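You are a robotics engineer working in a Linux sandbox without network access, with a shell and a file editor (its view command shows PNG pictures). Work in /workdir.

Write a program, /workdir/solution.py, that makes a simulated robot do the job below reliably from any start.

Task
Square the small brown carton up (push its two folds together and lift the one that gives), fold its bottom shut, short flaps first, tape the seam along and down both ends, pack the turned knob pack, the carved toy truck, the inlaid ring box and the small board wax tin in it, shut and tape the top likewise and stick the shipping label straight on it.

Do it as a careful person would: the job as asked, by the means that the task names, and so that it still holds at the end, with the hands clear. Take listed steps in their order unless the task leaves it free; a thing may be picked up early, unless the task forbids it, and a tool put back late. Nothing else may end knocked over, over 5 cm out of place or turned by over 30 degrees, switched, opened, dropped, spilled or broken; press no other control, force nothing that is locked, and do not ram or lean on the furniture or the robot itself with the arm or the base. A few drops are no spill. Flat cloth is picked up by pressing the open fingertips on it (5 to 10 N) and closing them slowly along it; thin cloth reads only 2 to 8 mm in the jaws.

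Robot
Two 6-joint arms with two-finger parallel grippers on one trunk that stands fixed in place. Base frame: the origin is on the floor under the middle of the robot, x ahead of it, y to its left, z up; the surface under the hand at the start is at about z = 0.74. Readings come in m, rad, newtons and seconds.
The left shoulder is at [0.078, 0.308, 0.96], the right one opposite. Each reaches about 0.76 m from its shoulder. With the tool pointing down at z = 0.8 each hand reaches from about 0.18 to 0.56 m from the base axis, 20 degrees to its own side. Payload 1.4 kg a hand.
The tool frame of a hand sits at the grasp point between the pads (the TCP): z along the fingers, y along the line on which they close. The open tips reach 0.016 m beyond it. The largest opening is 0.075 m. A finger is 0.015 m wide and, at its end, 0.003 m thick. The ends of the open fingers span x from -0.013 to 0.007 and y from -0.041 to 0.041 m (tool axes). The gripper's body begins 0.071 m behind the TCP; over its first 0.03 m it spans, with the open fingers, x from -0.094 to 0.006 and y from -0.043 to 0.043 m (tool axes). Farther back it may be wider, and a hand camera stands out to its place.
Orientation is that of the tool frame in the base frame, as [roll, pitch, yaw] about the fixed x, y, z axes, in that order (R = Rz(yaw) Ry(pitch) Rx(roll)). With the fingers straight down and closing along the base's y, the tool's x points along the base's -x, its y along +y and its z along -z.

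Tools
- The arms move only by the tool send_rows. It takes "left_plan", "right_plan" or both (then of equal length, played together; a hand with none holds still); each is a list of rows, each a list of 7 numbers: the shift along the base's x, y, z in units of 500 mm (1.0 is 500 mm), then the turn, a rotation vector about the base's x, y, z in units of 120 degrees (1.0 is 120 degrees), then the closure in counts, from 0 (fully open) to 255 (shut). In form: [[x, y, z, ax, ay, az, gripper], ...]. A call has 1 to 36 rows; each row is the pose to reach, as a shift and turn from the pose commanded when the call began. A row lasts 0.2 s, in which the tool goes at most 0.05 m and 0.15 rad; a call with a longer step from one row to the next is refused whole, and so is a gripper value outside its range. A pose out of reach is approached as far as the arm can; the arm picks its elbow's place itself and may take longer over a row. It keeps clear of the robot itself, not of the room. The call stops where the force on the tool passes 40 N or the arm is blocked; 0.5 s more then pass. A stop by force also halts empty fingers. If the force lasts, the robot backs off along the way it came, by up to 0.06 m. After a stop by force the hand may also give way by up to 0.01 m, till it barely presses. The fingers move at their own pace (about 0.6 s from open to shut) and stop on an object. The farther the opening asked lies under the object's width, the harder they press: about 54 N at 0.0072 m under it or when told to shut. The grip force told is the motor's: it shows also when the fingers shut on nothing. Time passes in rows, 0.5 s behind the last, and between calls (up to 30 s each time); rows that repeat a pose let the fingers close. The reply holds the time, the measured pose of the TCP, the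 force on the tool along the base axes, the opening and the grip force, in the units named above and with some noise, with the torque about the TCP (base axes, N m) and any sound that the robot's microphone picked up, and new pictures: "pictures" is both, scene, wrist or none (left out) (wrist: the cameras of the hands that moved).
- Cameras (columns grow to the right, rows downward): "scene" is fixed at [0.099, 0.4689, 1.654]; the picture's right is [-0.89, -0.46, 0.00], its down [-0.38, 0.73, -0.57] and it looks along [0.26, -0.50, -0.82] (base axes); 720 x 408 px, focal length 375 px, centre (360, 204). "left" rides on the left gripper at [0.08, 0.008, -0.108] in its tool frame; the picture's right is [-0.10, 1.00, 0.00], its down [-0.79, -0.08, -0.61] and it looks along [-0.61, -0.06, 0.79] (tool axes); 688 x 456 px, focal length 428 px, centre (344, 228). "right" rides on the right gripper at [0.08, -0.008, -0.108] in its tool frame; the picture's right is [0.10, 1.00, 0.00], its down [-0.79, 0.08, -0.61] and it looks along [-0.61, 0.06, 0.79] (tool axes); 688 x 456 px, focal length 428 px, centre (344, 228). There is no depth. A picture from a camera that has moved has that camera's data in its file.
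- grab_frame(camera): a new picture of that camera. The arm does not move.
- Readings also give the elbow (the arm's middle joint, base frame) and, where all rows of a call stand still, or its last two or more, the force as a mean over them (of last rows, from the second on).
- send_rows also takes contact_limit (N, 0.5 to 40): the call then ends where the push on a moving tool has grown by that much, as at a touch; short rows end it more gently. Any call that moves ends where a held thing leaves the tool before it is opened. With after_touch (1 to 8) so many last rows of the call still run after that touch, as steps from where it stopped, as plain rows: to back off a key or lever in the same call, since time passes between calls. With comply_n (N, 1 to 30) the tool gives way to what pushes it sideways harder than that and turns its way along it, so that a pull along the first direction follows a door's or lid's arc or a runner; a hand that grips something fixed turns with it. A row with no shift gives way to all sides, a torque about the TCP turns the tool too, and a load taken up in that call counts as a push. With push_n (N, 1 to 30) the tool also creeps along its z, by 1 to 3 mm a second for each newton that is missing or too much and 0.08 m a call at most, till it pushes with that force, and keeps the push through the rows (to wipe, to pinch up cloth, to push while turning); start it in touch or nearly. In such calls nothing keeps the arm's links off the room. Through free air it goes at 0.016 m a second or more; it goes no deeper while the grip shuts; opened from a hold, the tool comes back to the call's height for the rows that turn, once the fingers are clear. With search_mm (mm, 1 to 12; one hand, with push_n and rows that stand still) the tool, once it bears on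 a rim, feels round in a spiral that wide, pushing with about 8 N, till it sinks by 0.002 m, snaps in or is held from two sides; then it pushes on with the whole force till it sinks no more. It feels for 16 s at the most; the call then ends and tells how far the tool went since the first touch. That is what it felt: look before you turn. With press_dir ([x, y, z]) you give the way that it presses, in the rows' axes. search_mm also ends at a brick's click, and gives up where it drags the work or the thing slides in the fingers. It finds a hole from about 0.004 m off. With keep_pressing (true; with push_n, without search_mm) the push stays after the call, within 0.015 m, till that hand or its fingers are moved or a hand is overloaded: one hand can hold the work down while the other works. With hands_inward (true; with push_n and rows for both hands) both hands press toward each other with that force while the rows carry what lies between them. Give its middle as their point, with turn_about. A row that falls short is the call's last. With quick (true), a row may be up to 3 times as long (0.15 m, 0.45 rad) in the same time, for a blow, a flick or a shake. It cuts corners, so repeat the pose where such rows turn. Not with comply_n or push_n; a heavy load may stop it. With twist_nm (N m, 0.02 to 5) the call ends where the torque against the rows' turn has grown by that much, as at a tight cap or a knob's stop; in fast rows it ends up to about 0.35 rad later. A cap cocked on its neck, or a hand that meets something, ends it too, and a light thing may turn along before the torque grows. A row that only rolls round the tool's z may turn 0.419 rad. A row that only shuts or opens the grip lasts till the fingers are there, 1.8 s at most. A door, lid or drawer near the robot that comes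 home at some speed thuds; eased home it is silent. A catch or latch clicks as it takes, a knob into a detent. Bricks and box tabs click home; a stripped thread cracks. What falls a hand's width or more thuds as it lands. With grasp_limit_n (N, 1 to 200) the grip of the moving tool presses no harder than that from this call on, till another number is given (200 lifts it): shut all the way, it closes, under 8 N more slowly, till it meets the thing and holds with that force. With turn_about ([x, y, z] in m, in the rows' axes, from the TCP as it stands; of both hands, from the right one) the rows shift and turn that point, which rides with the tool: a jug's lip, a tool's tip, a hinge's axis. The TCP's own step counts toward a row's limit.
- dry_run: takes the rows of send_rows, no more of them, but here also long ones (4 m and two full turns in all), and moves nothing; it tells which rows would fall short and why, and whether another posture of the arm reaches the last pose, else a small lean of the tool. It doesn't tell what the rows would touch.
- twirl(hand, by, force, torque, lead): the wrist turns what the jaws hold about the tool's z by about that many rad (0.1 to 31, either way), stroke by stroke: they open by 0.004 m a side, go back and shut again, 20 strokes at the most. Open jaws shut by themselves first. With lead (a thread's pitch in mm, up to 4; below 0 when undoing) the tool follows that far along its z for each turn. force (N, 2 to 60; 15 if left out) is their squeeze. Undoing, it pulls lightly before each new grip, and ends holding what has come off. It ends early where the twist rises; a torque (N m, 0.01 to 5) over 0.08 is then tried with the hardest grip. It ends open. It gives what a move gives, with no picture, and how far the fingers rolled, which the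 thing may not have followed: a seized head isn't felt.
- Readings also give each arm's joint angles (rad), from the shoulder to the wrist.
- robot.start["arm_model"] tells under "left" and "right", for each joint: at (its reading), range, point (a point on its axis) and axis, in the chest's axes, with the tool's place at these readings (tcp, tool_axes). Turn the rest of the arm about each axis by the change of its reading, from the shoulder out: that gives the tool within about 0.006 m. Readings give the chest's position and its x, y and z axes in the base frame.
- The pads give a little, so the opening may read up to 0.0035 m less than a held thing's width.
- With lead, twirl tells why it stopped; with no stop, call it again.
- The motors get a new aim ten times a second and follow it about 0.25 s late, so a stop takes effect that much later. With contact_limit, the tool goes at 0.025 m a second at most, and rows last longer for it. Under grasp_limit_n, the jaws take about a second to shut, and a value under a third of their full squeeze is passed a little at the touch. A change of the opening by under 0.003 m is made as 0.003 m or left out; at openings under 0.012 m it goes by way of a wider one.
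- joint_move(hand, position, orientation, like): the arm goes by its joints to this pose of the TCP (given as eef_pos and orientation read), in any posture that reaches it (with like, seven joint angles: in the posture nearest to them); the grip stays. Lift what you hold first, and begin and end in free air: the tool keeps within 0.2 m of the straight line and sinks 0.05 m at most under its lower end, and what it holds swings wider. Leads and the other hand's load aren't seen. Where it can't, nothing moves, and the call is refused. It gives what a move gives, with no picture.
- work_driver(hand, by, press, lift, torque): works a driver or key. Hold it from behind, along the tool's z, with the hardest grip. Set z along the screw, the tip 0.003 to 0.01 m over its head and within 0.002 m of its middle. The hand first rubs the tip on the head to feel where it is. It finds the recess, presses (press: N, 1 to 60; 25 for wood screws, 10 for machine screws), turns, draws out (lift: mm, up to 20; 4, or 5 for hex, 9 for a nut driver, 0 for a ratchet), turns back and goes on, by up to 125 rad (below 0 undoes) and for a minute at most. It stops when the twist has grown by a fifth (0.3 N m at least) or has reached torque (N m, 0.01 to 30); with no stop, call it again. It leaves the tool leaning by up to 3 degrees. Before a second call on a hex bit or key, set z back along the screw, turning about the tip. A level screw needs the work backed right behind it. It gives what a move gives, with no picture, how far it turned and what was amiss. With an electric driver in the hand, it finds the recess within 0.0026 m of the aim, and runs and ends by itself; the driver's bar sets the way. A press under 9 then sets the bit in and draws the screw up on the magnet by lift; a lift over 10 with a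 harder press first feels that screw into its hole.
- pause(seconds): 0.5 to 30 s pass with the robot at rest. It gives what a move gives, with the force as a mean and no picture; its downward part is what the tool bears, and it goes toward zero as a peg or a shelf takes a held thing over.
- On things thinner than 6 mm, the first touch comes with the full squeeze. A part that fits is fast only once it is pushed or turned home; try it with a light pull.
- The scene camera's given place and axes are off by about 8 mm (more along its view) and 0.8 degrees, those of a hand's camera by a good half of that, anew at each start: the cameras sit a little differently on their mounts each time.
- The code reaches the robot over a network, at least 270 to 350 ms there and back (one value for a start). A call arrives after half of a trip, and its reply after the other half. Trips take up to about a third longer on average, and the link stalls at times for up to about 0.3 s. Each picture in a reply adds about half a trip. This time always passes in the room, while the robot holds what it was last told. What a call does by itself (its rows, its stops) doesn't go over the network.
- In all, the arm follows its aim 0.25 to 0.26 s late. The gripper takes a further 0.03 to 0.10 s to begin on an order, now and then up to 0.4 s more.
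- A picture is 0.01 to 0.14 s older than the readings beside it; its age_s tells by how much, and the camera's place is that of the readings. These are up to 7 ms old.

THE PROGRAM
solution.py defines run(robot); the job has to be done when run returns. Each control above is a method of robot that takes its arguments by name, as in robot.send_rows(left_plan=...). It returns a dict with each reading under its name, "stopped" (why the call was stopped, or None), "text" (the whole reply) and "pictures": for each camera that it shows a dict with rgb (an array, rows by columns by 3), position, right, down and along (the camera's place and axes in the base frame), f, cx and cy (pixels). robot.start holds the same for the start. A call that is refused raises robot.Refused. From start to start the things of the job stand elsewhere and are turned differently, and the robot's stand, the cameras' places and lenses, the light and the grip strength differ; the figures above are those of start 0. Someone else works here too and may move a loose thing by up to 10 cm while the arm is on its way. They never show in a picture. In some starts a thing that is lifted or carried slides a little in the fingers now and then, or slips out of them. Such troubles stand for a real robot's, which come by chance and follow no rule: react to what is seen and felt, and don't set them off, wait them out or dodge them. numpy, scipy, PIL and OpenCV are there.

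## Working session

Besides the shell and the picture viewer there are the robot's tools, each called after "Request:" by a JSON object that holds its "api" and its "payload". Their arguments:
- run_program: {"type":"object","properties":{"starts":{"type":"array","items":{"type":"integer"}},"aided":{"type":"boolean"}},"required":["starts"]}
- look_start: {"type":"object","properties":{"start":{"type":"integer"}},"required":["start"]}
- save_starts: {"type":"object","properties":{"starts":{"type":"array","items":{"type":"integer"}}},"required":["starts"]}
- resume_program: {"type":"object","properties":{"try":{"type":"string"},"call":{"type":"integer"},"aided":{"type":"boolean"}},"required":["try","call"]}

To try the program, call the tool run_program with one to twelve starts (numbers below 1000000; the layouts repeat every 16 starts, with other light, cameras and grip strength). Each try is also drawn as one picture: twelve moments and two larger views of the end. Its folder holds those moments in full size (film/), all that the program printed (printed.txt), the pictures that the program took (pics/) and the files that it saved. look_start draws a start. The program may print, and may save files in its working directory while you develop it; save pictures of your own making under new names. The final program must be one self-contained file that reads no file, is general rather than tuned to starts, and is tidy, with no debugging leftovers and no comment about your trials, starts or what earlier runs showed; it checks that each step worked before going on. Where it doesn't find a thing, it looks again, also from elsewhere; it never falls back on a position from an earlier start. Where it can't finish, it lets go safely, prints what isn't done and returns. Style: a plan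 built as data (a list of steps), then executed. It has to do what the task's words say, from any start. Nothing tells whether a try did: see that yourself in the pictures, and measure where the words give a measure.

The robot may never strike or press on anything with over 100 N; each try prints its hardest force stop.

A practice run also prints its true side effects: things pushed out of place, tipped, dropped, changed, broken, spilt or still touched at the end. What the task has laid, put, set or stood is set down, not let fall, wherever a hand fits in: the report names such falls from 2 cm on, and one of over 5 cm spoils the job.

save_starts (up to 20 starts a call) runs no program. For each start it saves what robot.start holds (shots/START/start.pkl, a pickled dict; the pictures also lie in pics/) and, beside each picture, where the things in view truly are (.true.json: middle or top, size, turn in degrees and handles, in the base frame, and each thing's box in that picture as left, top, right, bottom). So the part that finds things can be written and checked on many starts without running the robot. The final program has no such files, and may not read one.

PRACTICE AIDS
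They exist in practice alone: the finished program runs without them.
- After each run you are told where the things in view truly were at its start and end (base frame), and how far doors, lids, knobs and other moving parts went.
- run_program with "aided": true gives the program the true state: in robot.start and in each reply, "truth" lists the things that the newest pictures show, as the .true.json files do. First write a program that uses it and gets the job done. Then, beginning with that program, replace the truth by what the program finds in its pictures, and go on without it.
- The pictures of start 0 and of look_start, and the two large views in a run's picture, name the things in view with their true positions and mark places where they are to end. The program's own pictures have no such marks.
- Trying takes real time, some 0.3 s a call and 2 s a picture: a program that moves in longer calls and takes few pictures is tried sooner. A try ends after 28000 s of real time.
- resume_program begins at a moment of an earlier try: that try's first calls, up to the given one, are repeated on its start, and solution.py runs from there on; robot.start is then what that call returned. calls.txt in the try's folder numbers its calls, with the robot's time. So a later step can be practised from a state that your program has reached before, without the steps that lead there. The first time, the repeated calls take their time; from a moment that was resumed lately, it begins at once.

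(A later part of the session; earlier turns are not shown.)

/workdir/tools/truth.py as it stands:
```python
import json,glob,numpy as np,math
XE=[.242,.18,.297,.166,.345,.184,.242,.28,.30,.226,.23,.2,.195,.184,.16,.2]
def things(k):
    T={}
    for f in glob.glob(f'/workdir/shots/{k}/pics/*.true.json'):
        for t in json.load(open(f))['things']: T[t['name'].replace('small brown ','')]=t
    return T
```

```bash
cd /workdir && cat fin/d_see.py fin/e_find.py
```

```text
# ---------------------------------------------------------------- seeing

HUES = {    # range of hue in degrees, and range of colour strength
    'card': (50, 74, 0.2, 0.6), 'tan': (50, 88, 0.17, 0.62), 'brown': (18, 48, 0.24, 1.2), 'red': (-14, 18, 0.4, 3),
    'green': (120, 178, 0.18, 3), 'blue': (200, 265, 0.25, 3)}


def whiteness(rgb):
    """The colour of the table in a picture: that of its bluest part."""
    pixels = rgb[::3, ::3].reshape(-1, 3).astype(float)
    bright = pixels[(pixels[:, 2] >= np.percentile(pixels[:, 2], 85)) & (pixels.max(1) < 250)]
    white = np.median(bright if len(bright) else pixels, 0) + 2
    return white / white.max()


def grown(mask, pixels): return cv2.dilate(mask.astype('uint8'), np.ones((2 * pixels + 1,) * 2, 'uint8')) > 0


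class View:
    """A picture, with the place of its camera and the arms as they were read."""

    def __init__(self, camera, picture, arms):
        self.camera, self.rgb, self.f = camera, picture['rgb'], picture['f']
        self.centre = V(picture['cx'] - 0.5, picture['cy'] - 0.5)
        u, _, vt = np.linalg.svd(np.array([picture['right'], picture['down'], picture['along']]).T)
        self.told = self.p, self.R = V(*picture['position']), u @ vt
        self.arms = {hand: (arm.q_read, arm.gap / 1000) for hand, arm in arms.items()}

    def place(self, mount, offsets):
        """Corrects the camera's place by the error of its mount and by the arms' joint offsets."""
        p, R = self.told; R = R @ rotv(mount[3:]); p = p + R @ mount[:3]
        self.offsets = offsets
        if self.camera in HANDS:
            q = self.arms[self.camera][0]
            (p0, R0), (p1, R1) = fk(self.camera, q), fk(self.camera, q + offsets[self.camera])
            p, R = p1 + R1 @ R0.T @ (p - p0), R1 @ R0.T @ R
        self.p, self.R = p, R

    def develop(self, white):
        """Works out brightness, hue and colour strength against the table's colour, and what the robot hides."""
        rgb = (cv2.GaussianBlur(self.rgb.astype('float32'), (0, 0), 0.7) + 2) / white.astype('float32')
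        self.hidden = self.robot_mask()
        rgb /= np.percentile(rgb.max(2)[~self.hidden], 88)
        red, green, blue = np.moveaxis(rgb + 0.01, 2, 0)
        a, b = np.log(red / green), np.log(green / blue)
        self.light, self.strength, self.hue = rgb.max(2), np.hypot(a, b), (np.degrees(np.arctan2(b, a)) + 60) % 360 - 60
        self.brown = np.clip((red - blue) / (red + green + blue + 0.05) / 0.16, 0, 1)

    def px(self, X):
        v = (np.asarray(X) - self.p) @ self.R
        return v[..., :2] / np.maximum(v[..., 2:], 0.01) * self.f + self.centre

    def ray(self, uv):
        uv = (np.asarray(uv, float) - self.centre) / self.f
        return np.concatenate([uv, np.ones_like(uv[..., :1])], -1) @ self.R.T

    def on_level(self, uv, z):
        d = self.ray(uv)
        return self.p + d * ((z - self.p[2]) / np.minimum(d[..., 2:], -0.01))

    def cover(self, *clouds):
        """The pixels within the outlines of clouds of points."""
        mask = np.zeros(self.rgb.shape[:2], 'uint8')
        for X in clouds:
            X = X[(X - self.p) @ self.R[:, 2] > 0.02]
            if len(X) > 2: cv2.fillConvexPoly(mask, cv2.convexHull(np.clip(self.px(X), -2e4, 2e4).astype('int32')), 1)
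        return mask > 0

    def robot_mask(self):
        clouds, own = [skin([SHELF], 0.05), skin([(V(-0.06, 0, 1.3), LEVEL, V(0.04, 0.04, 0.45))], 0.05)], []
        for hand, (q, gap) in self.arms.items():
            p, R, P, _ = chain(hand, q + self.offsets[hand])
            fingers = [p + finger_points(gap, side) @ R.T for side in (-1, 1)]
            if hand == self.camera:
                own = fingers
                continue
            links = [(P[0] - UP * 0.11, P[1], 0.05), (P[1], P[2], 0.045), (P[2], P[3], 0.05), (P[3], P[4], 0.045)]
            clouds += [np.vstack([c + BALL * r for c in np.linspace(a, b, 4)]) for a, b, r in links]
            clouds += [p + part @ R.T for part in (PALM[:84], PALM[84:88], PALM[88:])] + fingers
        mask = grown(self.cover(*clouds), 4) | grown(self.cover(*own), 12)
        mask[380:] |= bool(own)
        return mask

    def colour(self, name):
        low, high, weak, strong = HUES[name]
        return (self.hue > low) & (self.hue < high) & (self.strength > weak) & (self.strength < strong) & (self.light > 0.06)

    def sample(self, field, uv, outside=np.nan):
        uv = uv.astype('float32')
        return cv2.remap(field.astype('float32'), uv[..., 0], uv[..., 1], cv2.INTER_LINEAR, borderValue=outside)

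    def card(self):
        """How brown each pixel is; unknown where the robot or a coloured thing is seen."""
        other = (self.strength > 0.25) & (self.light > 0.15) & ((self.hue < 40) | (self.hue > 110) | (self.strength > 0.75))
        return np.where(self.hidden | other, np.nan, self.brown).astype('float32')


def ray_hits(origin, rays, boxes):
    """Whether each ray meets one of the boxes."""
    hit = np.zeros(len(rays), bool)
    for c, A, h in boxes:
        start, d = (origin - c) @ A, rays @ A + 1e-12
        a, b = (-h - start) / d, (h - start) / d
        enter = np.minimum(a, b).max(1)
        hit |= (enter < np.maximum(a, b).min(1)) & (enter > 0)
    return hit


def on_edges(C, marks):
    """The points that marks (box, corner, corner, share of the way) stand for among the corners C."""
    box, i, j = marks[:, :3].astype(int).T
    return C[box, i] * (1 - marks[:, 3:]) + C[box, j] * marks[:, 3:]


def outline(view, boxes, gap=0.008):
    """Marks on the boxes' common outline in a view, and the outward normals there."""
    C = corners(boxes)
    marks = np.array([(b, i, j, (k + 0.5) / n) for b in range(len(C)) for i, j in EDGES
                      for n in [int(norm(C[b, i] - C[b, j]) / gap)] for k in range(n)])
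    X = on_edges(C, marks); uv = view.px(X)
    d = view.px(on_edges(C, marks + V(0, 0, 0, 0.01))) - uv
    n = d[:, ::-1] * V(1, -1) / (norm(d, axis=1)[:, None] + 1e-9)
    a, b, far_a, far_b = (ray_hits(view.p, view.ray(uv + n * k), boxes) for k in (0.15, -0.15, 4, -4))
    good = (a != b) & (far_a == a) & (far_b == b) & ((X - view.p) @ view.R[:, 2] > 0.03)
    n[a] *= -1
    return marks[good], n[good]


def seek(view, field, uv, n, reach, width=3):
    """How far along n the field steps down from 1 to 0, whether it does, and whether it is known there."""
    k = np.arange(-reach - width, reach + width + 1); m = 2 * reach + 1
    profile = view.sample(field, uv[:, None] + n[:, None] * k[:, None])
    drop = sum(profile[:, width - j:width - j + m] - profile[:, width + j:width + j + m] for j in range(1, width + 1)) / width
    known = np.isfinite(drop[:, reach]); drop = np.nan_to_num(drop, nan=-1)
    i = np.argmax(drop - 0.3 * np.abs(k[width:-width]) / reach, 1).clip(1, m - 2)
    a, b, c = (drop[np.arange(len(uv)), i + j] for j in (-1, 0, 1))
    return i - reach + np.clip(0.5 * (c - a) / np.maximum(2 * b - a - c, 1e-3), -1, 1), (b > 0.45) & (np.minimum(a, c) > 0), known


def softened(misses):
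    """Misses made smaller the larger they are, so that a few wild ones do not lead a fit."""
    return np.sign(misses) * np.sqrt(np.log1p(np.square(misses)))


def fit_outline(views, build, x, spread, reaches, more=lambda x: [], field=View.card, likely=None):
    """Fits x so that the boxes build(x) lie on the outline of a field of the views, x staying within about spread
    of where it is likely.

    Gives x, the share of the visible outline that then fits, and how well each part of x is known.
    """
    start, fields = x if likely is None else likely, [field(v) for v in views]
    for reach in reaches:
        boxes = build(x); C = corners(boxes); found = []; seen = 0
        for view, values in zip(views, fields):
            marks, n = outline(view, boxes)
            if not len(marks): continue
            uv = view.px(on_edges(C, marks))
            d, good, known = seek(view, values, uv, n, max(3, int(reach * view.f / norm(view.p - C.mean((0, 1))) / 1000)))
            found.append((view, marks[good], n[good], (uv + n * d[:, None])[good])); seen += known.sum()

        def misses(x):
            C = corners(build(x))
            pixels = np.concatenate([((v.px(on_edges(C, m)) - uv) * n).sum(1) for v, m, n, uv in found] + [more(x)])
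            return np.r_[0.4 * softened(pixels / max(1, reach / 8)), (x - start) / spread]

        fit = least_squares(misses, x, max_nfev=6, x_scale=spread)
        x = fit.x
    build(x)
    fitting = (abs(fit.fun[:sum(len(f[1]) for f in found)]) < 0.4 * softened(1.8)).sum()
    return x, fitting / max(seen, 1), np.sqrt(np.diag(np.linalg.inv(fit.jac.T @ fit.jac)))


GRID = np.stack(np.meshgrid(np.arange(0.05, 0.85, 0.004), np.arange(-0.8, 0.5, 0.004), [TABLE], indexing='ij'), -1)[:, :, 0]


def laid_on(view, field, X):
    """A field of a view at the points X; nan where those are not seen."""
    return np.where((X - view.p) @ view.R[:, 2] > 0.05, view.sample(np.where(view.hidden, np.nan, field), view.px(X)), np.nan)


def votes(views, field, X=GRID):
    """The mean of a field, less a half, over the views that see the points X."""
    laid = np.array([laid_on(v, field(v), X) for v in views])
    return (np.nansum(laid - 0.5, 0) / np.maximum(np.isfinite(laid).sum(0), 1)).astype('float32')


def best_match(values, pattern, yaws):
    """The score and the spot at which pattern(x, y), in mm, matches values on GRID best."""
    u, v = np.meshgrid(*[np.arange(-62, 63) * 4.0] * 2, indexing='ij'); best = (-np.inf,)
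    for yaw in yaws:
        kernel = pattern(np.stack([u * cos(yaw) + v * sin(yaw), v * cos(yaw) - u * sin(yaw)], -1)).astype('float32')
        score = cv2.filter2D(values, -1, kernel, borderType=cv2.BORDER_CONSTANT)
        best = max(best, (score.max(), score.argmax(), yaw))
    return best[0], V(*GRID.reshape(-1, 3)[best[1], :2], best[2])


def flat_carton(views):
    """The rough spot of the flat carton: the rectangle with the most card in it and the least about it."""
    def pattern(X): return 2 * (outside(X, V(185, 126)) < 0) - 1 * (outside(X, V(185, 126)) < 24)
    score, spot = best_match(votes(views, lambda v: v.colour('card') & (v.light > 0.4)), pattern, range(-150, 30, 3))
    return shifted(spot, -75) if score > 800 else None


def slots_dark(views, carton):
    """How much darker than the card the slots between the upper flaps look, were the carton lying so."""
    at = carton.frame; dips = []
    for view in views:
        for y in (-110, -90, -70, 70, 90, 110):
            line = view.sample(np.where(view.hidden, np.nan, view.light), view.px([[at(40 + d, y, 10) for d in range(-14, 15)]]))
            if np.isfinite(line).all(): dips.append(1 - line.min() / np.median(line))
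    return np.median(dips) if dips else 0


def fingertips(views):
    """Where a hand camera sees its open fingers' ends: pairs of tool point and pixel."""
    view, found = views[0], []
    dark = np.median([v.light for v in views], 0); p, R = fk(view.camera, view.arms[view.camera][0] + view.offsets[view.camera])
    for side in (-1, 1):
        end = V(0.007, side * 0.0393, 0.016); x, y = view.px(p + R @ end).astype(int) - 45
        window = dark[y:y + 100, x:x + 90]
        labels = cv2.connectedComponents((window < 0.5 * np.median(window[:10]) + 0.06).astype('uint8'))[1]
        rows, columns = np.nonzero((labels == np.bincount(labels[-1], labels[-1] > 0).argmax()) & (labels > 0))
        if len(rows) and rows.min() > 0: found.append((end, V(x + columns[rows < rows.min() + 4].mean(), y + rows.min() - 0.5)))
    return found


class Eyes:
    """The three cameras: the errors of their mounts, and the table's colour in each."""

    def __init__(self, bot):
        self.bot, self.white = bot, {}
        self.mounts = {camera: np.zeros(6) for camera in (*HANDS, 'scene')}

    def place(self, view):
        view.place(self.mounts[view.camera], {hand: arm.offset for hand, arm in self.bot.arms.items()})

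    def refresh(self, view):
        self.place(view); view.develop(self.white.get(view.camera, whiteness(view.rgb)))
        return view

    def look(self, camera):
        return self.refresh(View(camera, self.bot.call('grab_frame', camera=camera)['pictures'][camera], self.bot.arms))

    def calibrate(self, views, spot, reaches, landmarks=()):
        """Finds joint offsets and camera mounts from views of the flat carton and of landmarks (spot and patches).

        Gives the carton, and the share of its outline that fits.
        """
        for camera in self.mounts:
            self.white[camera] = np.median([whiteness(v.rgb) for v in views if v.camera == camera], 0)
        for view in views: self.refresh(view)
        own = {hand: [v for v in views if v.camera == hand] for hand in HANDS}
        tips = [(own[hand][0], *pair) for hand in HANDS for pair in fingertips(own[hand])]

        def build(x):
            for k, camera in enumerate(self.mounts): self.mounts[camera] = x[3 + 6 * k:9 + 6 * k]
            self.bot.left.offset, self.bot.right.offset = x[21:27], x[27:33]
            for view in views: self.place(view)
            return Carton(x[:3]).boxes()

        def more(x):
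            poses = [fk(v.camera, v.arms[v.camera][0] + v.offsets[v.camera]) for v, _, _ in tips]
            misses = [np.repeat(v.px(p + R @ end) - uv, 8) / 2 for (v, end, uv), (p, R) in zip(tips, poses)]
            misses += [p.misses(at) / p.mm for at, (_, seen) in zip(x[33:].reshape(-1, 3), landmarks) for p in seen]
            return np.concatenate([[], *misses])

        mount, loose = V(3, 3, 5, 7, 7, 7) / 1000, V(0.03, 0.03, 4)
        spread = np.r_[loose, mount, mount, mount * 2.5, [0.02, 0.02, 0.02, 0.04, 0.04, 0.04] * 2, np.tile(loose, len(landmarks))]
        spots = np.ravel([at for at, _ in landmarks])
        x = np.r_[spot, *self.mounts.values(), self.bot.left.offset, self.bot.right.offset, spots]
        x, share, _ = fit_outline(views, build, x, spread, reaches, more, likely=np.r_[spot, np.zeros(30), spots])
        for view in views: self.refresh(view)
        for arm in self.bot.arms.values(): arm.q = arm.q_read + arm.offset
        return Carton(x[:3]), share

# ---------------------------------------------------------------- finding the things

LOOKS = {   # a thing's parts: their colour, and points on their skin in its frame
    'knob pack': [('blue', block(GOODS['knob pack'], (0, 0, 18)))],
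    'ring box': [('brown', block(GOODS['ring box'], (0, 0, 19)))],
    'toy truck': [('tan', np.vstack([block((92, 28, 16), (0, 0, 15)), block((26, 28, 2), (0, 0, 37))]))],
    'wax tin': [('green', disc(23, 30))],
    'gun': [('red', disc(36, 54, *ROLL[:2])), ('red', block((124, 17, 35), ZERO) @ Rz(-4) + V(-84, -18, 28))]}
COMPASS = np.array([(cos(a), sin(a)) for a in range(0, 360, 20)])


class Patch:
    """A patch of one colour in a view: how far it reaches in each direction, where its edge is not hidden."""

    def __init__(self, view, contour, blind, cloud):
        self.view, self.cloud = view, cloud
        reach = contour @ COMPASS.T; ends = contour[reach.argmax(0)]
        self.reach, self.free = reach.max(0) + 0.5, ~blind[ends[:, 1], ends[:, 0]]
        self.at = view.on_level((contour.min(0) + contour.max(0)) / 2, TABLE + cloud[:, 2].mean() / 1000)
        self.mm = (self.at - view.p) @ view.R[:, 2] / view.f * 1000
        self.size = (self.reach[:9] + self.reach[9:]).max() * self.mm / norm(cloud[:, None] - cloud, axis=2).max()

    def misses(self, spot):
        """By how many mm the part's outline passes the patch's, were the thing at spot."""
        at = on_table(*spot)
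        return ((self.view.px(at.origin + self.cloud @ at.R.T / 1000) @ COMPASS.T).max(0) - self.reach)[self.free] * self.mm


def patches(view, colour, cloud, covered):
    """The patches of a colour that are about as large as a part."""
    blind = view.hidden | view.cover(*covered)
    mask = cv2.morphologyEx((view.colour(colour) & ~blind).astype('uint8'), cv2.MORPH_OPEN, np.ones((2, 2), 'uint8'), anchor=(0, 0))
    mask = cv2.morphologyEx(np.roll(mask, (1, 1), (0, 1)), cv2.MORPH_CLOSE, np.ones((3, 3), 'uint8'))
    blind[[0, -1]] = blind[:, [0, -1]] = True; blind = grown(blind, 2)
    contours = [c[:, 0] for c in cv2.findContours(mask, cv2.RETR_EXTERNAL, cv2.CHAIN_APPROX_SIMPLE)[0] if cv2.contourArea(c) > 25]
    found = [Patch(view, c, blind, cloud) for c in contours]
    return [p for p in found if 0.45 < p.size < 1.35 and p.free.sum() > 6 and 0.13 < p.at[0] < 0.85 and -0.75 < p.at[1] < 0.5]


def locate(name, views, covering, near=None):
    """The spot of a thing in the views (or None) and its patches. The boxes covering hide what looks like it."""
    covered = [c + (SIGNS * (h + 0.004)) @ A.T for c, A, h in covering]
    parts = [[p for v in views for p in patches(v, colour, cloud, covered)] for colour, cloud in LOOKS[name]]
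    seeds = [p for p in parts[0] if near is None or norm(p.at[:2] - near[:2]) < 0.2]
    best, offset = (9, None, []), LOOKS[name][0][1].mean(0) * V(1, 1, 0) / 1000
    while seeds:
        seed = max(seeds, key=lambda s: sum(p.free.sum() for p in seeds if norm(p.at - s.at) < 0.025))
        seeds = [p for p in seeds if norm(p.at - seed.at) > 0.025]
        own = [p for p in parts[0] if norm(p.at - seed.at) < 0.04] + [p for k in parts[1:] for p in k if 0.09 < norm(p.at - seed.at) < 0.17]

        def misses(spot, scale): return softened(np.concatenate([p.misses(spot) for p in own]) / scale)

        middle = np.median([p.at for p in own if p.cloud is seed.cloud], 0)
        spot = min((V(*(middle - Rz(yaw) @ offset)[:2], yaw) for yaw in range(-180, 180, 10)), key=lambda s: norm(misses(s, 6)))
        for scale in (4, 1.5): spot = least_squares(misses, spot, args=(scale,), x_scale=V(0.001, 0.001, 1), max_nfev=12).x
        fitting = {p: (abs(p.misses(spot)) < 4 + p.mm).sum() for p in own}
        own = [p for p in own if fitting[p] > 0.6 * p.free.sum()]
        score = sum(map(fitting.get, own))
        if score > best[0] and len({id(p.cloud) for p in own}) == len(parts): best = score, spot, own
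    return best[1:]


def paper(view): return np.where(view.hidden, np.nan, np.clip((view.light - 0.45) / 0.35, 0, 1)).astype('float32')


def fit_label(views, spot, reaches):
    x, share, _ = fit_outline(views, lambda x: shape('feeder', x)[1:], spot, V(0.01, 0.01, 4), reaches, field=paper)
    return x, share


def feeder(views):
    """The spot of the label on its feeder: a white rectangle with a dark margin on three sides."""
    def pattern(X):
        label, top = outside(X, V(*LABEL[:2]) / 2) < 0, outside(X - V(0, 38), V(60, 47)) < 0
        return (label & (X[..., 1] > -15)) * 1.0 - (top & ~label)
    score, spot = best_match(votes(views, paper, GRID + UP * LABEL_HEIGHT / 1000), pattern, range(-180, 0, 4))
    return fit_label(views, spot, (8, 5, 3))[0] if score > 90 else None


def leaflet(views, covering):
    """The spot of the leaflet's foot: that of the leaning plane on which the views agree about its drawings."""
    y, s = np.meshgrid(np.arange(-0.35, 0.45, 0.005), np.arange(0.02, 0.24, 0.005))
    plane = np.stack([s * sin(LEAFLET_LEAN), y, s * cos(LEAFLET_LEAN)], -1)
    fields = [np.where(v.hidden | grown(v.cover(*corners(covering)), 4), np.nan, v.brown).astype('float32') for v in views]

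    def agreement(x, yaw):
        X = V(x, -0.3, TABLE) + plane @ Rz(yaw).T
        laid = [np.where((X - v.p) @ v.R[:, 2] > 0.05, v.sample(f, v.px(X)), np.nan) for v, f in zip(views, fields)]
        marks = np.nan_to_num([cv2.blur(a, (3, 3)) - cv2.GaussianBlur(a, (11, 11), 4) for a in laid])
        return marks.sum(0) ** 2 - (marks ** 2).sum(0)

    x, yaw = max(itertools.product(np.arange(0.52, 0.9, 0.008), (-5, 0, 5)), key=lambda c: agreement(*c).sum())
    weight = np.sqrt(np.maximum(agreement(x, yaw).sum(0), 0))
    return shifted(V(x, -0.3, yaw), 0, 1000 * y[0][np.convolve(weight, np.hanning(91) ** 0.3, 'same').argmax()])


def table_edges(views):
    """The x of the table's near edge and the y of its left edge."""
    top, x, y = votes(views, lambda v: v.light > 0.42) - 0.05, GRID[:, 0, 0], GRID[0, :, 1]
    near = x[np.cumsum(top[x < 0.42][:, (y > -0.4) & (y < 0.2)].mean(1)).argmin()]
    return near, y[np.cumsum(top[(x > near + 0.02) & (x < near + 0.3)].mean(0)).argmax()]
```

```bash
cd /workdir && cat fin/f_holds.py tools/L.py tools/lays.py tools/dry2.py /tmp/h3.py
```

```text
# ---------------------------------------------------------------- how the hands stand to the work

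def lack(have, want, unit_of_lack):
    """By how much values fall short of what is wanted, as one number."""
    return norm(np.maximum(want - np.asarray(have), 0)) / unit_of_lack


def between(a, b, share): return a + (b - a) * share


class Room:
    """What a piece of work has to keep clear of: boxes, and the table's near edge."""

    def __init__(self, boxes, near): self.boxes, self.near = boxes, near
    def keeps(self, points, mm): return lack(distance(points, self.boxes), mm / 1000, 0.006)
    def bears(self, points, mm): return lack(np.asarray(points)[..., 0], self.near + mm / 1000, 0.005)

    def strain(self, ways, work=(), mm=7):
        """What stands against the hands being at these waypoints, with the boxes of the work about them."""
        strain, arms = [], []
        for hand, way in ways.items():
            q, margin = way.solve(hand)
            give = jacobian(hand, q, way.pt).T @ way.F / STIFF
            X, r = balls(hand, q); arms += [X, r]
            points = hand_points(way.gap / 1000)
            P = way.p + (points[points[:, 2] < -0.01] - way.pt) @ way.R.T
            strain += [lack(np.r_[margin, q + give - Q_LOW, Q_HIGH - q - give], 0.16, 0.05), lack(-abs(give), -0.14, 0.02),
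                       lack(leeway(hand, X, r), 0.014, 0.005), lack(X[3:5, 0], 0.1, 0.015), lack(P[:, 2], TABLE + 0.008, 0.004),
                       self.keeps(P, 15), lack(distance(P, work), mm / 1000, 0.004),
                       lack(distance(X[:5], [*self.boxes, *work]) - r[:5], 0.015, 0.005)]
        return strain + ([lack(apart(*arms), 0.012, 0.005)] if len(ways) == 2 else [])


class Hold:
    """The hands' waypoints for one piece of work. CHOICES is what is free in them: a likely value and a spread each."""
    CHOICES = {}

    def __init__(self, x=None, **given):
        vars(self).update(zip(self.CHOICES, [c[0] for c in self.CHOICES.values()] if x is None else x), **given)

    @classmethod
    def suited(cls, room, start=(), **given):
        """The choices that strain the arms least; .left_over tells what strain remains."""
        likely, spread = np.array(list(cls.CHOICES.values()), float).T
        first = (np.r_[start, likely[len(start):]] - likely) / spread + 0.3
        fit = least_squares(lambda u: np.r_[cls(likely + u * spread, **given).strains(room), 0.5 * u], first, max_nfev=25, ftol=0.005)
        hold = cls(likely + fit.x * spread, **given)
        hold.left_over = fit.fun[:-len(likely)].max()
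        return hold


class Squaring(Hold):
    """The left fingertip pins the lower layer of the flat carton; the right one lifts the far fold and pushes it over."""
    CHOICES = dict(pin_x=(-25, 18), az=(75, 10), tilt=(35, 3), fold_az=(180, 12), fold_tilt=(29, 3))
    FOLD_Y, OVER = -45, 133

    def pin(self, y, z, push=0):
        at = self.carton.frame
        return Way(at(self.pin_x, y, z), at.R @ tool(self.az, self.tilt, self.az + 3), 0, -UP * push)

    def fold(self, angle, push=0, out=0):
        at = self.carton.frame; R = at.R @ Ry(-angle)
        r, under = np.interp(angle, (0, 90), (148, 137)) + out, np.interp(angle, (0, 6, 60), (1.5, 7.4, 4))
        force = at.along(-1, 0, 0.5 * cos(angle)) * push
        return Way(at(110, self.FOLD_Y, BOARD) + R @ V(r, 0, -under) / 1000, at.R @ tool(self.fold_az, self.fold_tilt, self.fold_az - 90), 0, force)

    def strains(self, room):
        at, pin = self.carton.frame, self.pin(-124, 3, 10)
        strain = [room.bears([at(self.pin_x, -135), at(275, self.FOLD_Y)], 15), room.bears(at(0, 0), 60)]
        for angle in (2, 90, self.OVER):
            boxes = self.carton.but(skew=angle).boxes()
            strain += room.strain({'left': pin, 'right': self.fold(angle, 3)}, boxes, 2) + [room.keeps(skin(boxes, 0.04), 15)]
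        return strain


class Raising(Hold):
    """The left hand pinches the lying carton's upper long flap and stands the carton up at the spot goal."""
    CHOICES = dict(x=(0, 25), az=(45, 8), dip=(18, 4), roll=(90, 5), yaw_share=(0.3, 0.3), way_x=(0, 0.04), way_y=(0, 0.04))

    def state(self, angle):
        """The frame of the carton's middle when it has been turned up by angle."""
        start, k = self.carton.middle, angle / 90
        x, y = between(start.origin[:2], self.goal[:2], k) + V(self.way_x, self.way_y) * 4 * k * (1 - k)
        yaw = between(self.carton.spot[2], self.goal[2], k + (self.yaw_share - 0.5) * 4 * k * (1 - k))
        height = self.carton.but(lying=False).rim - HEIGHT / 2
        return Frame(on_table(x, y)(0, 0, height * sin(angle) + 78.5 * cos(angle)), Rz(yaw) @ Rx(90 - angle))

    def pinch(self, angle, gap=0):
        middle, flap = self.state(angle), self.carton.upper[2]
        hinge = V(self.x + WIDTH / 2 * cos(self.carton.skew), WIDTH / 2 * sin(self.carton.skew) + BOARD / 2, HEIGHT / 2)
        bent = np.interp(angle, (0, 30, 90), (self.dip, 3, 0))
        return Way(middle(*hinge + 63 * V(0, -sin(flap), cos(flap)) * (angle == 0) + 63 * UP * (angle > 0)),
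                   middle.R @ Rx(-90 - bent) @ tool(self.az, 90, self.roll), gap, pt=ZERO)

    def strains(self, room):
        strain = []
        for angle in (0, 30, 60, 90):
            middle = self.state(angle); boxes = panels(middle, self.carton.skew, self.carton.upper, self.carton.lower)
            strain += room.strain({'left': self.pinch(angle)}, boxes[:7] + boxes[8:], 3)
            strain += [room.keeps(skin(boxes, 0.04), 20), room.bears(middle.origin, 60)]
        return strain + room.strain({'left': self.pinch(0, 40).back(60)}) + room.strain({'left': self.pinch(90, 40).back(45)})


class Folding(Hold):
    """Both hands push a pair of facing flaps in, so that their pushes on the light carton cancel."""

    def push(self, hand, angle, force=0, out=0):
        at, k = self.carton.frame, self.FLAPS[hand]
        R = at.R @ Rz(90 * k); reach = LENGTH / 2 if k % 2 else WIDTH / 2
        along, normal = V(0, sin(angle), cos(angle)), V(0, -cos(angle), sin(angle))
        hinge = V(self.shift * (1 if k < 2 else -1), -reach - BOARD / 2, self.carton.rim - BOARD * (k % 2))
        az, tilt, roll = (getattr(self, f'{hand}_{part}') for part in ('az', 'tilt', 'roll'))
        return Way(at.origin + R @ (hinge + along * self.r + normal * (3.5 + out)) / 1000, at.R @ tool(az, tilt, roll), 0, -force * R @ normal)

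    def folded(self, angle):
        return self.carton.but(upper=[angle if k in self.FLAPS.values() else a for k, a in enumerate(self.carton.upper)])

    def strains(self, room):
        boxes = self.carton.boxes()
        strain = [room.bears(corners(boxes[::3]).mean(1), 10), room.keeps(skin(boxes[::3], 0.04), 20)]
        for angle, out in ((0, 20), (70, 0), (self.DEEP, 0)):
            ways = {hand: self.push(hand, angle, 4, out) for hand in HANDS}
            strain += room.strain(ways, self.folded(angle).boxes(), 4)
        return strain


class ShortFolding(Folding):
    CHOICES = dict(shift=(-25, 8), r=(54, 3), left_az=(60, 30), left_tilt=(12, 8), left_roll=(-30, 30),
                   right_az=(120, 30), right_tilt=(12, 8), right_roll=(30, 30))
    FLAPS, DEEP = {'left': 3, 'right': 1}, 137


class LongFolding(Folding):
    CHOICES = dict(shift=(0, 20), r=(48, 3), left_az=(-30, 20), left_tilt=(25, 8), left_roll=(0, 30),
                   right_az=(90, 20), right_tilt=(35, 8), right_roll=(90, 30))
    FLAPS, DEEP = {'left': 2, 'right': 0}, 84


class Taping(Hold):
    """The right hand rolls the gun up the carton's +x wall, along the seam and down the other wall. The left hand
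    first keeps the long flaps shut, and then steadies the carton from beside the tape."""
    CHOICES = dict(rise=(80, 4), fall=(47, 2), shut_x=(-50, 12), shut_tilt=(22, 5), steady_x=(0, 25), steady_y=(48, 5),
                   steady_az=(-40, 25), steady_tilt=(22, 5), steady_roll=(0, 40))
    LEG, END = 68, LENGTH / 2 + BOARD + 12

    def roller(self, x, down, lean, force=ZERO):
        """The roller at x, down mm below where it rolls on the top, with the gun leaning up from the seam."""
        at = self.carton.frame
        return Way(at(x, 0, self.carton.rim + BOARD + 12 - down), at.R @ Ry(lean) @ Rx(90) @ self.grip.R, 0, at.R @ force,
                   self.grip.local(ROLLER / 1000) / 1000)

    def shut(self, up, gap, force=ZERO):
        at = self.carton.frame
        return Way(at(self.shut_x, 0, self.carton.rim + BOARD + up), at.R @ tool(0, self.shut_tilt), gap, at.R @ force)

    def steady(self, up, force=ZERO):
        at = self.carton.frame
        return Way(at(self.steady_x, self.steady_y, self.carton.rim + BOARD + up),
                   at.R @ tool(self.steady_az, self.steady_tilt, self.steady_roll), 0, at.R @ force)

    def gun(self, way):
        R = way.R @ self.grip.R.T
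        return Frame(way.p - R @ ROLLER / 1000, R)

    def strains(self, room):
        shut, steady, low = self.shut(0, 40, V(3, 0, -16)), self.steady(0, V(-3, 0, -16)), self.LEG + 12
        strain, boxes = room.strain({'left': self.shut(60, 75)}), self.carton.but(upper=[90] * 4).boxes()[::3]
        for left, right in ((shut, self.roller(self.END + 15, low, self.rise)), (shut, self.roller(self.END, low, self.rise, V(-5.5, 0, 0))),
                            (shut, self.roller(50, 0, self.rise - 6, V(0, 0, -6))), (None, self.roller(self.END, 0, self.rise, V(-5.5, 0, 0))),
                            (steady, self.roller(-self.END, 0, self.fall, V(5.5, 0, 0))), (steady, self.roller(-self.END, low, self.fall, V(5.5, 0, 0))),
                            (None, self.roller(-self.END - 50, -10, self.fall + 10))):
            gun = self.gun(right); points = gun.origin + GUN_SKIN @ gun.R.T / 1000
            strain += room.strain({'right': right}, boxes) + [room.keeps(points, 15)]
            if left: strain += room.strain({'left': left}, gun_boxes(gun), 12) + room.strain({'left': left, 'right': right})[-1:]
        return strain


class Tipping(Hold):
    """Both hands squeeze the closed end of the carton between their open fingers and lay it down at the spot goal."""
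    CHOICES = dict(lean=(45, 3), first=(50, 5), last=(-15, 5), way_x=(0, 0.04), way_y=(0, 0.04), way_yaw=(0, 15))

    def squeeze(self, hand, angle, force=0, out=0):
        s, k = SIDE[hand], angle / 90
        spot = self.carton.spot + V(self.way_x, self.way_y, self.way_yaw) * k
        at = on_table(*shifted(spot, 0, -48))
        R = at.R @ Rx(between(self.first, self.last, k)) @ tool(90 - 90 * s, self.lean, -90 * s)
        z = 126 * sin(angle) + 120 * cos(angle) + 12 * sin(2 * angle)
        finger = TIP - V(0, 0.0375, 0) * np.sign(R[:, 1] @ at.along(s))
        return Way(at(-s * (113.5 + out), 0, z), R, 75, at.along(s * force), finger)

    def strains(self, room):
        walls = self.carton.boxes()[::3]
        return [room.bears(corners(walls).mean(1), 10), room.keeps(skin(walls, 0.04), 20)] + [s for angle, out in ((0, 25), (0, 0), (45, 0), (90, 0), (90, 25))
                for s in room.strain({hand: self.squeeze(hand, angle, 7 * (out == 0), out) for hand in HANDS})]


class Arrangement(Hold):
    """Where the carton lies to be squared, where it stands to be shut and taped, and where it is laid down."""
    PARTS = (Squaring, Raising, ShortFolding, LongFolding, Taping, ShortFolding, LongFolding, Taping, Tipping, Raising)
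    CHOICES = dict(flat_x=(0.44, 0.04), flat_y=(-0.1, 0.04), flat_yaw=(-85, 12), x=(0.42, 0.04), y=(-0.12, 0.04), yaw=(-35, 12),
                   tip_x=(0.42, 0.04), tip_y=(-0.1, 0.04), tip_yaw=(-80, 12),
                   **{f'{k} {name}': choice for k, part in enumerate(PARTS) for name, choice in part.CHOICES.items()})

    def __init__(self, x=None, **given):
        super().__init__(x, **given)
        self.flat, self.standing = V(self.flat_x, self.flat_y, self.flat_yaw), V(self.x, self.y, self.yaw)
        self.tipping = V(self.tip_x, self.tip_y, self.tip_yaw)

    def holds(self):
        shut, ends = V(90, 90, 90, 90), V(0, 85, 0, 85)
        inverted, upright = Carton(self.standing, False, 90), Carton(self.standing, False, 90, lower=shut)
        cartons = (Carton(self.flat), Carton(self.flat, skew=87), inverted, inverted.but(upper=ends), inverted, upright,
                   upright.but(upper=ends), upright, inverted.but(spot=self.tipping, upper=shut),
                   Carton(shifted(self.tipping, 0, -10), skew=90, lower=shut))
        for k, (part, carton) in enumerate(zip(self.PARTS, cartons)):
            x = [getattr(self, f'{k} {name}') for name in part.CHOICES]
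            yield (k, *x, *carton.spot, *self.standing * (part is Raising)), part(x, carton=carton, goal=self.standing, grip=self.grip)

    def strains(self, room):
        for key, hold in self.holds():
            if key not in self.known: self.known[key] = hold.strains(room)
        return [s for key, _ in self.holds() for s in self.known[key]]
import glob,sys,os
sys.path.insert(0,'/workdir/tools')
exec(''.join(open(f).read() for f in sorted(glob.glob('/workdir/fin/*.py'))+['/workdir/src/devtail.py']))
def save(ims,cols,scale=1,name='a'):
    ims=[cv2.resize(np.ascontiguousarray(i),None,fx=scale,fy=scale,interpolation=cv2.INTER_AREA) for i in ims];h=max(i.shape[0] for i in ims);w=max(i.shape[1] for i in ims)
    S=np.zeros((h*-(-len(ims)//cols),w*cols,3),'uint8')
    for k,i in enumerate(ims):S[k//cols*h:k//cols*h+i.shape[0],k%cols*w:k%cols*w+i.shape[1]]=i
    cv2.imwrite(f'/workdir/pics/{name}.png',S[...,::-1])
def drawn(v,boxes,im=None,col=(255,0,255)):
    im=v.rgb.copy() if im is None else im;m,n=outline(v,boxes,0.004)
    if len(m):
        for u in v.px(on_edges(corners(boxes),m)):
            x,y=np.round(u).astype(int)
            if 0<=y<im.shape[0] and 0<=x<im.shape[1]:im[y,x]=col
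    return im
exec(open('/workdir/tools/L.py').read())
from truth import *
LEAF=[(.71,-.305,0),(.617,-.252,4),(.71,-.255,0),(.569,-.323,3),(.83,-.29,0),(.66,-.265,0),(.71,-.265,-5),(.75,-.17,0),(.745,-.35,0),(.70,-.16,0),(.713,-.125,0),(.68,-.33,0),(.644,-.284,4),(.65,-.185,0),(.60,-.17,0),(.725,-.22,0)]
SIDES=[.35,.33,.43,.344,.296,.37,.4,.45,.35,.45,.49,.28,.444,.35,.4,.44]
FLAT=[(.506,-.221,-89),(.382,-.209,-96),(.523,-.255,-116),(.302,-.241,-66),(.551,-.217,-120),(.365,-.21,-100),(.414,-.129,-28),(.423,-.136,-75),(.494,-.114,-99),(.464,-.133,-95),(.448,-.163,2),(.33,-.221,-87),(.362,-.193,-1),(.418,-.194,-73),(.316,-.078,-58),(.437,-.09,-100)]
def lay(k):
    T=things(k);t=T.get('shipping label');f=T.get('label feeder')
    lab=V(*t['centre'][:2],t['yaw']) if t else shifted(V(*f['centre'][:2],f['yaw']),0,-26)
    return dict(feeder=lab,leaflet=V(*LEAF[k]))
def fixed(k): return Room([b for n,s in lay(k).items() for b in shape(n,s)],XE[k])
def show(h): return ' '.join(f'{n}={getattr(h,n):.{0 if abs(c[1])>1 else 2}f}' for n,c in h.CHOICES.items())+f' | {h.left_over:.1f}'
def why(h,room_,th=0.7):
    S=Room.strain;log={}
    def st(self,ways,work=(),mm=7):
        r=S(self,ways,work,mm);K=['lim','give','self','behind','table','fixed','work','arm'];names=[h_[0]+':'+k for h_ in ways for k in K]+['apart']
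        for n,v in zip(names,r):
            if v>th: log[n]=max(log.get(n,0),v)
        return [0*v for v in r]
    Room.strain=st;r=max(h.strains(room_));Room.strain=S
    if r>th: log['other']=r
    return ' '.join(f'{n}={v:.1f}' for n,v in log.items())
# ideal robot, pictures repeated: catches slips in the code
import sys,pickle,numpy as np,os,time
from scipy.spatial.transform import Rotation as Rot
class R:
    Refused=KeyError
    def __init__(s,st): s.start=st; s.st=dict(st,stopped=None,text='')
    def send_rows(s,**k):
        for h in('left','right'):
            if h+'_plan' in k:
                P=np.array(k[h+'_plan']);assert len(P)<=36
                s.st[h+'_eef_pos']=np.array(s.st[h+'_eef_pos'])+P[-1,:3]*0.5
                s.st[h+'_orientation']=(Rot.from_rotvec(P[-1,3:6]*np.radians(120))*Rot.from_euler('xyz',s.st[h+'_orientation'])).as_euler('xyz')
        s.st['time_s']+=len(P)*0.2+0.9
        return dict(s.st)
    def grab_frame(s,**k): return dict(s.st)
    def pause(s,**k): return dict(s.st)
if __name__=='__main__':
    os.chdir('/tmp');g={};exec(open('/workdir/solution.py').read(),g)
    for k in sys.argv[1:]: g['run'](R(pickle.load(open(f'/workdir/shots/{k}/start.pkl','rb'))))
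exec(open('/workdir/tools/lays.py').read())
for p in map(float,sys.argv[1].split(',')):
  for k in map(int,sys.argv[2].split(',')):
    r=fixed(k);t=time.time();a=Arrangement.suited(r,(.36,-.2,-75,.38,-.2,-35,.38,-.22,-80),grip=Frame((-.055,-.018,.025),tool(180,p)),known={})
    print(k,p,*[fmt(s*[1000,1000,1]) for s in (a.flat,a.standing,a.tipping)],'%.0fs'%(time.time()-t),[f'{key[0]}{type(h).__name__[:3]} '+w for key,h in a.holds() for w in [why(h,r)] if w])
    if len(sys.argv)>3:
        for key,h in a.holds(): h.left_over=0;print('   ',type(h).__name__,show(h))
```

View /workdir/start0/pics/000_scene.png

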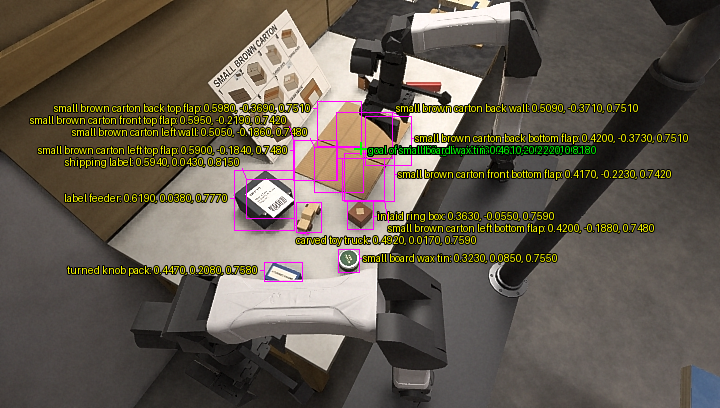

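```bash
cd /workdir && ls -lt src | head -40 && ls runs | tail -30 | tr '\n' ' ' && wc -c src/e*.py src/dev2.py
```

```text
total 192
-rw-r--r-- 1 agent agent 3749 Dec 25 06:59 devtail.py
-rw-r--r-- 1 agent agent 1756 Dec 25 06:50 e34.py
-rw-r--r-- 1 agent agent 1725 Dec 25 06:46 e33.py
-rw-r--r-- 1 agent agent 1405 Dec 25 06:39 e32.py
-rw-r--r-- 1 agent agent 1645 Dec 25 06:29 shape.py
-rw-r--r-- 1 agent agent 1662 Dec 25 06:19 e31.py
-rw-r--r-- 1 agent agent 2095 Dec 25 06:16 e30.py
-rw-r--r-- 1 agent agent 1598 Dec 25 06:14 e29.py
-rw-r--r-- 1 agent agent 1291 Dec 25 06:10 e28.py
-rw-r--r-- 1 agent agent 1700 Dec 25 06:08 e27.py
-rw-r--r-- 1 agent agent 6402 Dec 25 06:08 dev2.py
-rw-r--r-- 1 agent agent 4641 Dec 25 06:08 kin.py
-rw-r--r-- 1 agent agent 2041 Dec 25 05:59 e26.py
-rw-r--r-- 1 agent agent 1140 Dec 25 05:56 e25.py
-rw-r--r-- 1 agent agent 1549 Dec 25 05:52 e24.py
-rw-r--r-- 1 agent agent 1390 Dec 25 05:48 e23.py
-rw-r--r-- 1 agent agent 1468 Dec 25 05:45 e22.py
-rw-r--r-- 1 agent agent 1308 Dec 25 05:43 e21.py
-rw-r--r-- 1 agent agent 1425 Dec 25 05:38 e20.py
-rw-r--r-- 1 agent agent 1143 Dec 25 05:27 e19.py
-rw-r--r-- 1 agent agent  339 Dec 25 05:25 e18.py
-rw-r--r-- 1 agent agent 1109 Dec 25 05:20 e17.py
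-rw-r--r-- 1 agent agent  826 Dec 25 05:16 e15.py
-rw-r--r-- 1 agent agent 1622 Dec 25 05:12 e16.py
-rw-r--r-- 1 agent agent 5881 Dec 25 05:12 bot.py
-rw-r--r-- 1 agent agent 1736 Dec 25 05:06 e14.py
-rw-r--r-- 1 agent agent 1656 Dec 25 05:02 e13.py
-rw-r--r-- 1 agent agent 1391 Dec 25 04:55 e12.py
-rw-r--r-- 1 agent agent 1375 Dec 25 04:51 e11.py
-rw-r--r-- 1 agent agent 1330 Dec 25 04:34 e10.py
-rw-r--r-- 1 agent agent 1680 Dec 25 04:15 e9.py
-rw-r--r-- 1 agent agent 1065 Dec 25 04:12 e8.py
-rw-r--r-- 1 agent agent 1478 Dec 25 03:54 e7.py
-rw-r--r-- 1 agent agent 1122 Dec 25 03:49 e6.py
-rw-r--r-- 1 agent agent 1503 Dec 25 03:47 e3.py
-rw-r--r-- 1 agent agent  949 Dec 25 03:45 e5.py
-rw-r--r-- 1 agent agent 1271 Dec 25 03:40 e4.py
-rw-r--r-- 1 agent agent 5084 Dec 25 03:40 dev.py
-rw-r--r-- 1 agent agent 4228 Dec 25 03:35 vis0.py
040_start9 041_start9 042_start9 043_start9 044_start9 045_start9 046_start9 047_start9 048_start9 049_start9 050_start9 051_start9 052_start9 053_start9 054_start9 055_start9 056_start9 057_start9 058_start9 059_start9 060_start9 061_start9 062_start0 062_start10 062_start12 062_start3 063_start10 063_start3 063_start4 063_start9  1329 src/e1.py
 1330 src/e10.py
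 1375 src/e11.py
 1391 src/e12.py
 1656 src/e13.py
 1736 src/e14.py
  826 src/e15.py
 1622 src/e16.py
 1109 src/e17.py
  339 src/e18.py
 1143 src/e19.py
  999 src/e2.py
 1425 src/e20.py
 1308 src/e21.py
 1468 src/e22.py
 1390 src/e23.py
 1549 src/e24.py
 1140 src/e25.py
 2041 src/e26.py
 1700 src/e27.py
 1291 src/e28.py
 1598 src/e29.py
 1503 src/e3.py
 2095 src/e30.py
 1662 src/e31.py
 1405 src/e32.py
 1725 src/e33.py
 1756 src/e34.py
 1271 src/e4.py
  949 src/e5.py
 1122 src/e6.py
 1478 src/e7.py
 1065 src/e8.py
 1680 src/e9.py
 6402 src/dev2.py
53878 total
```

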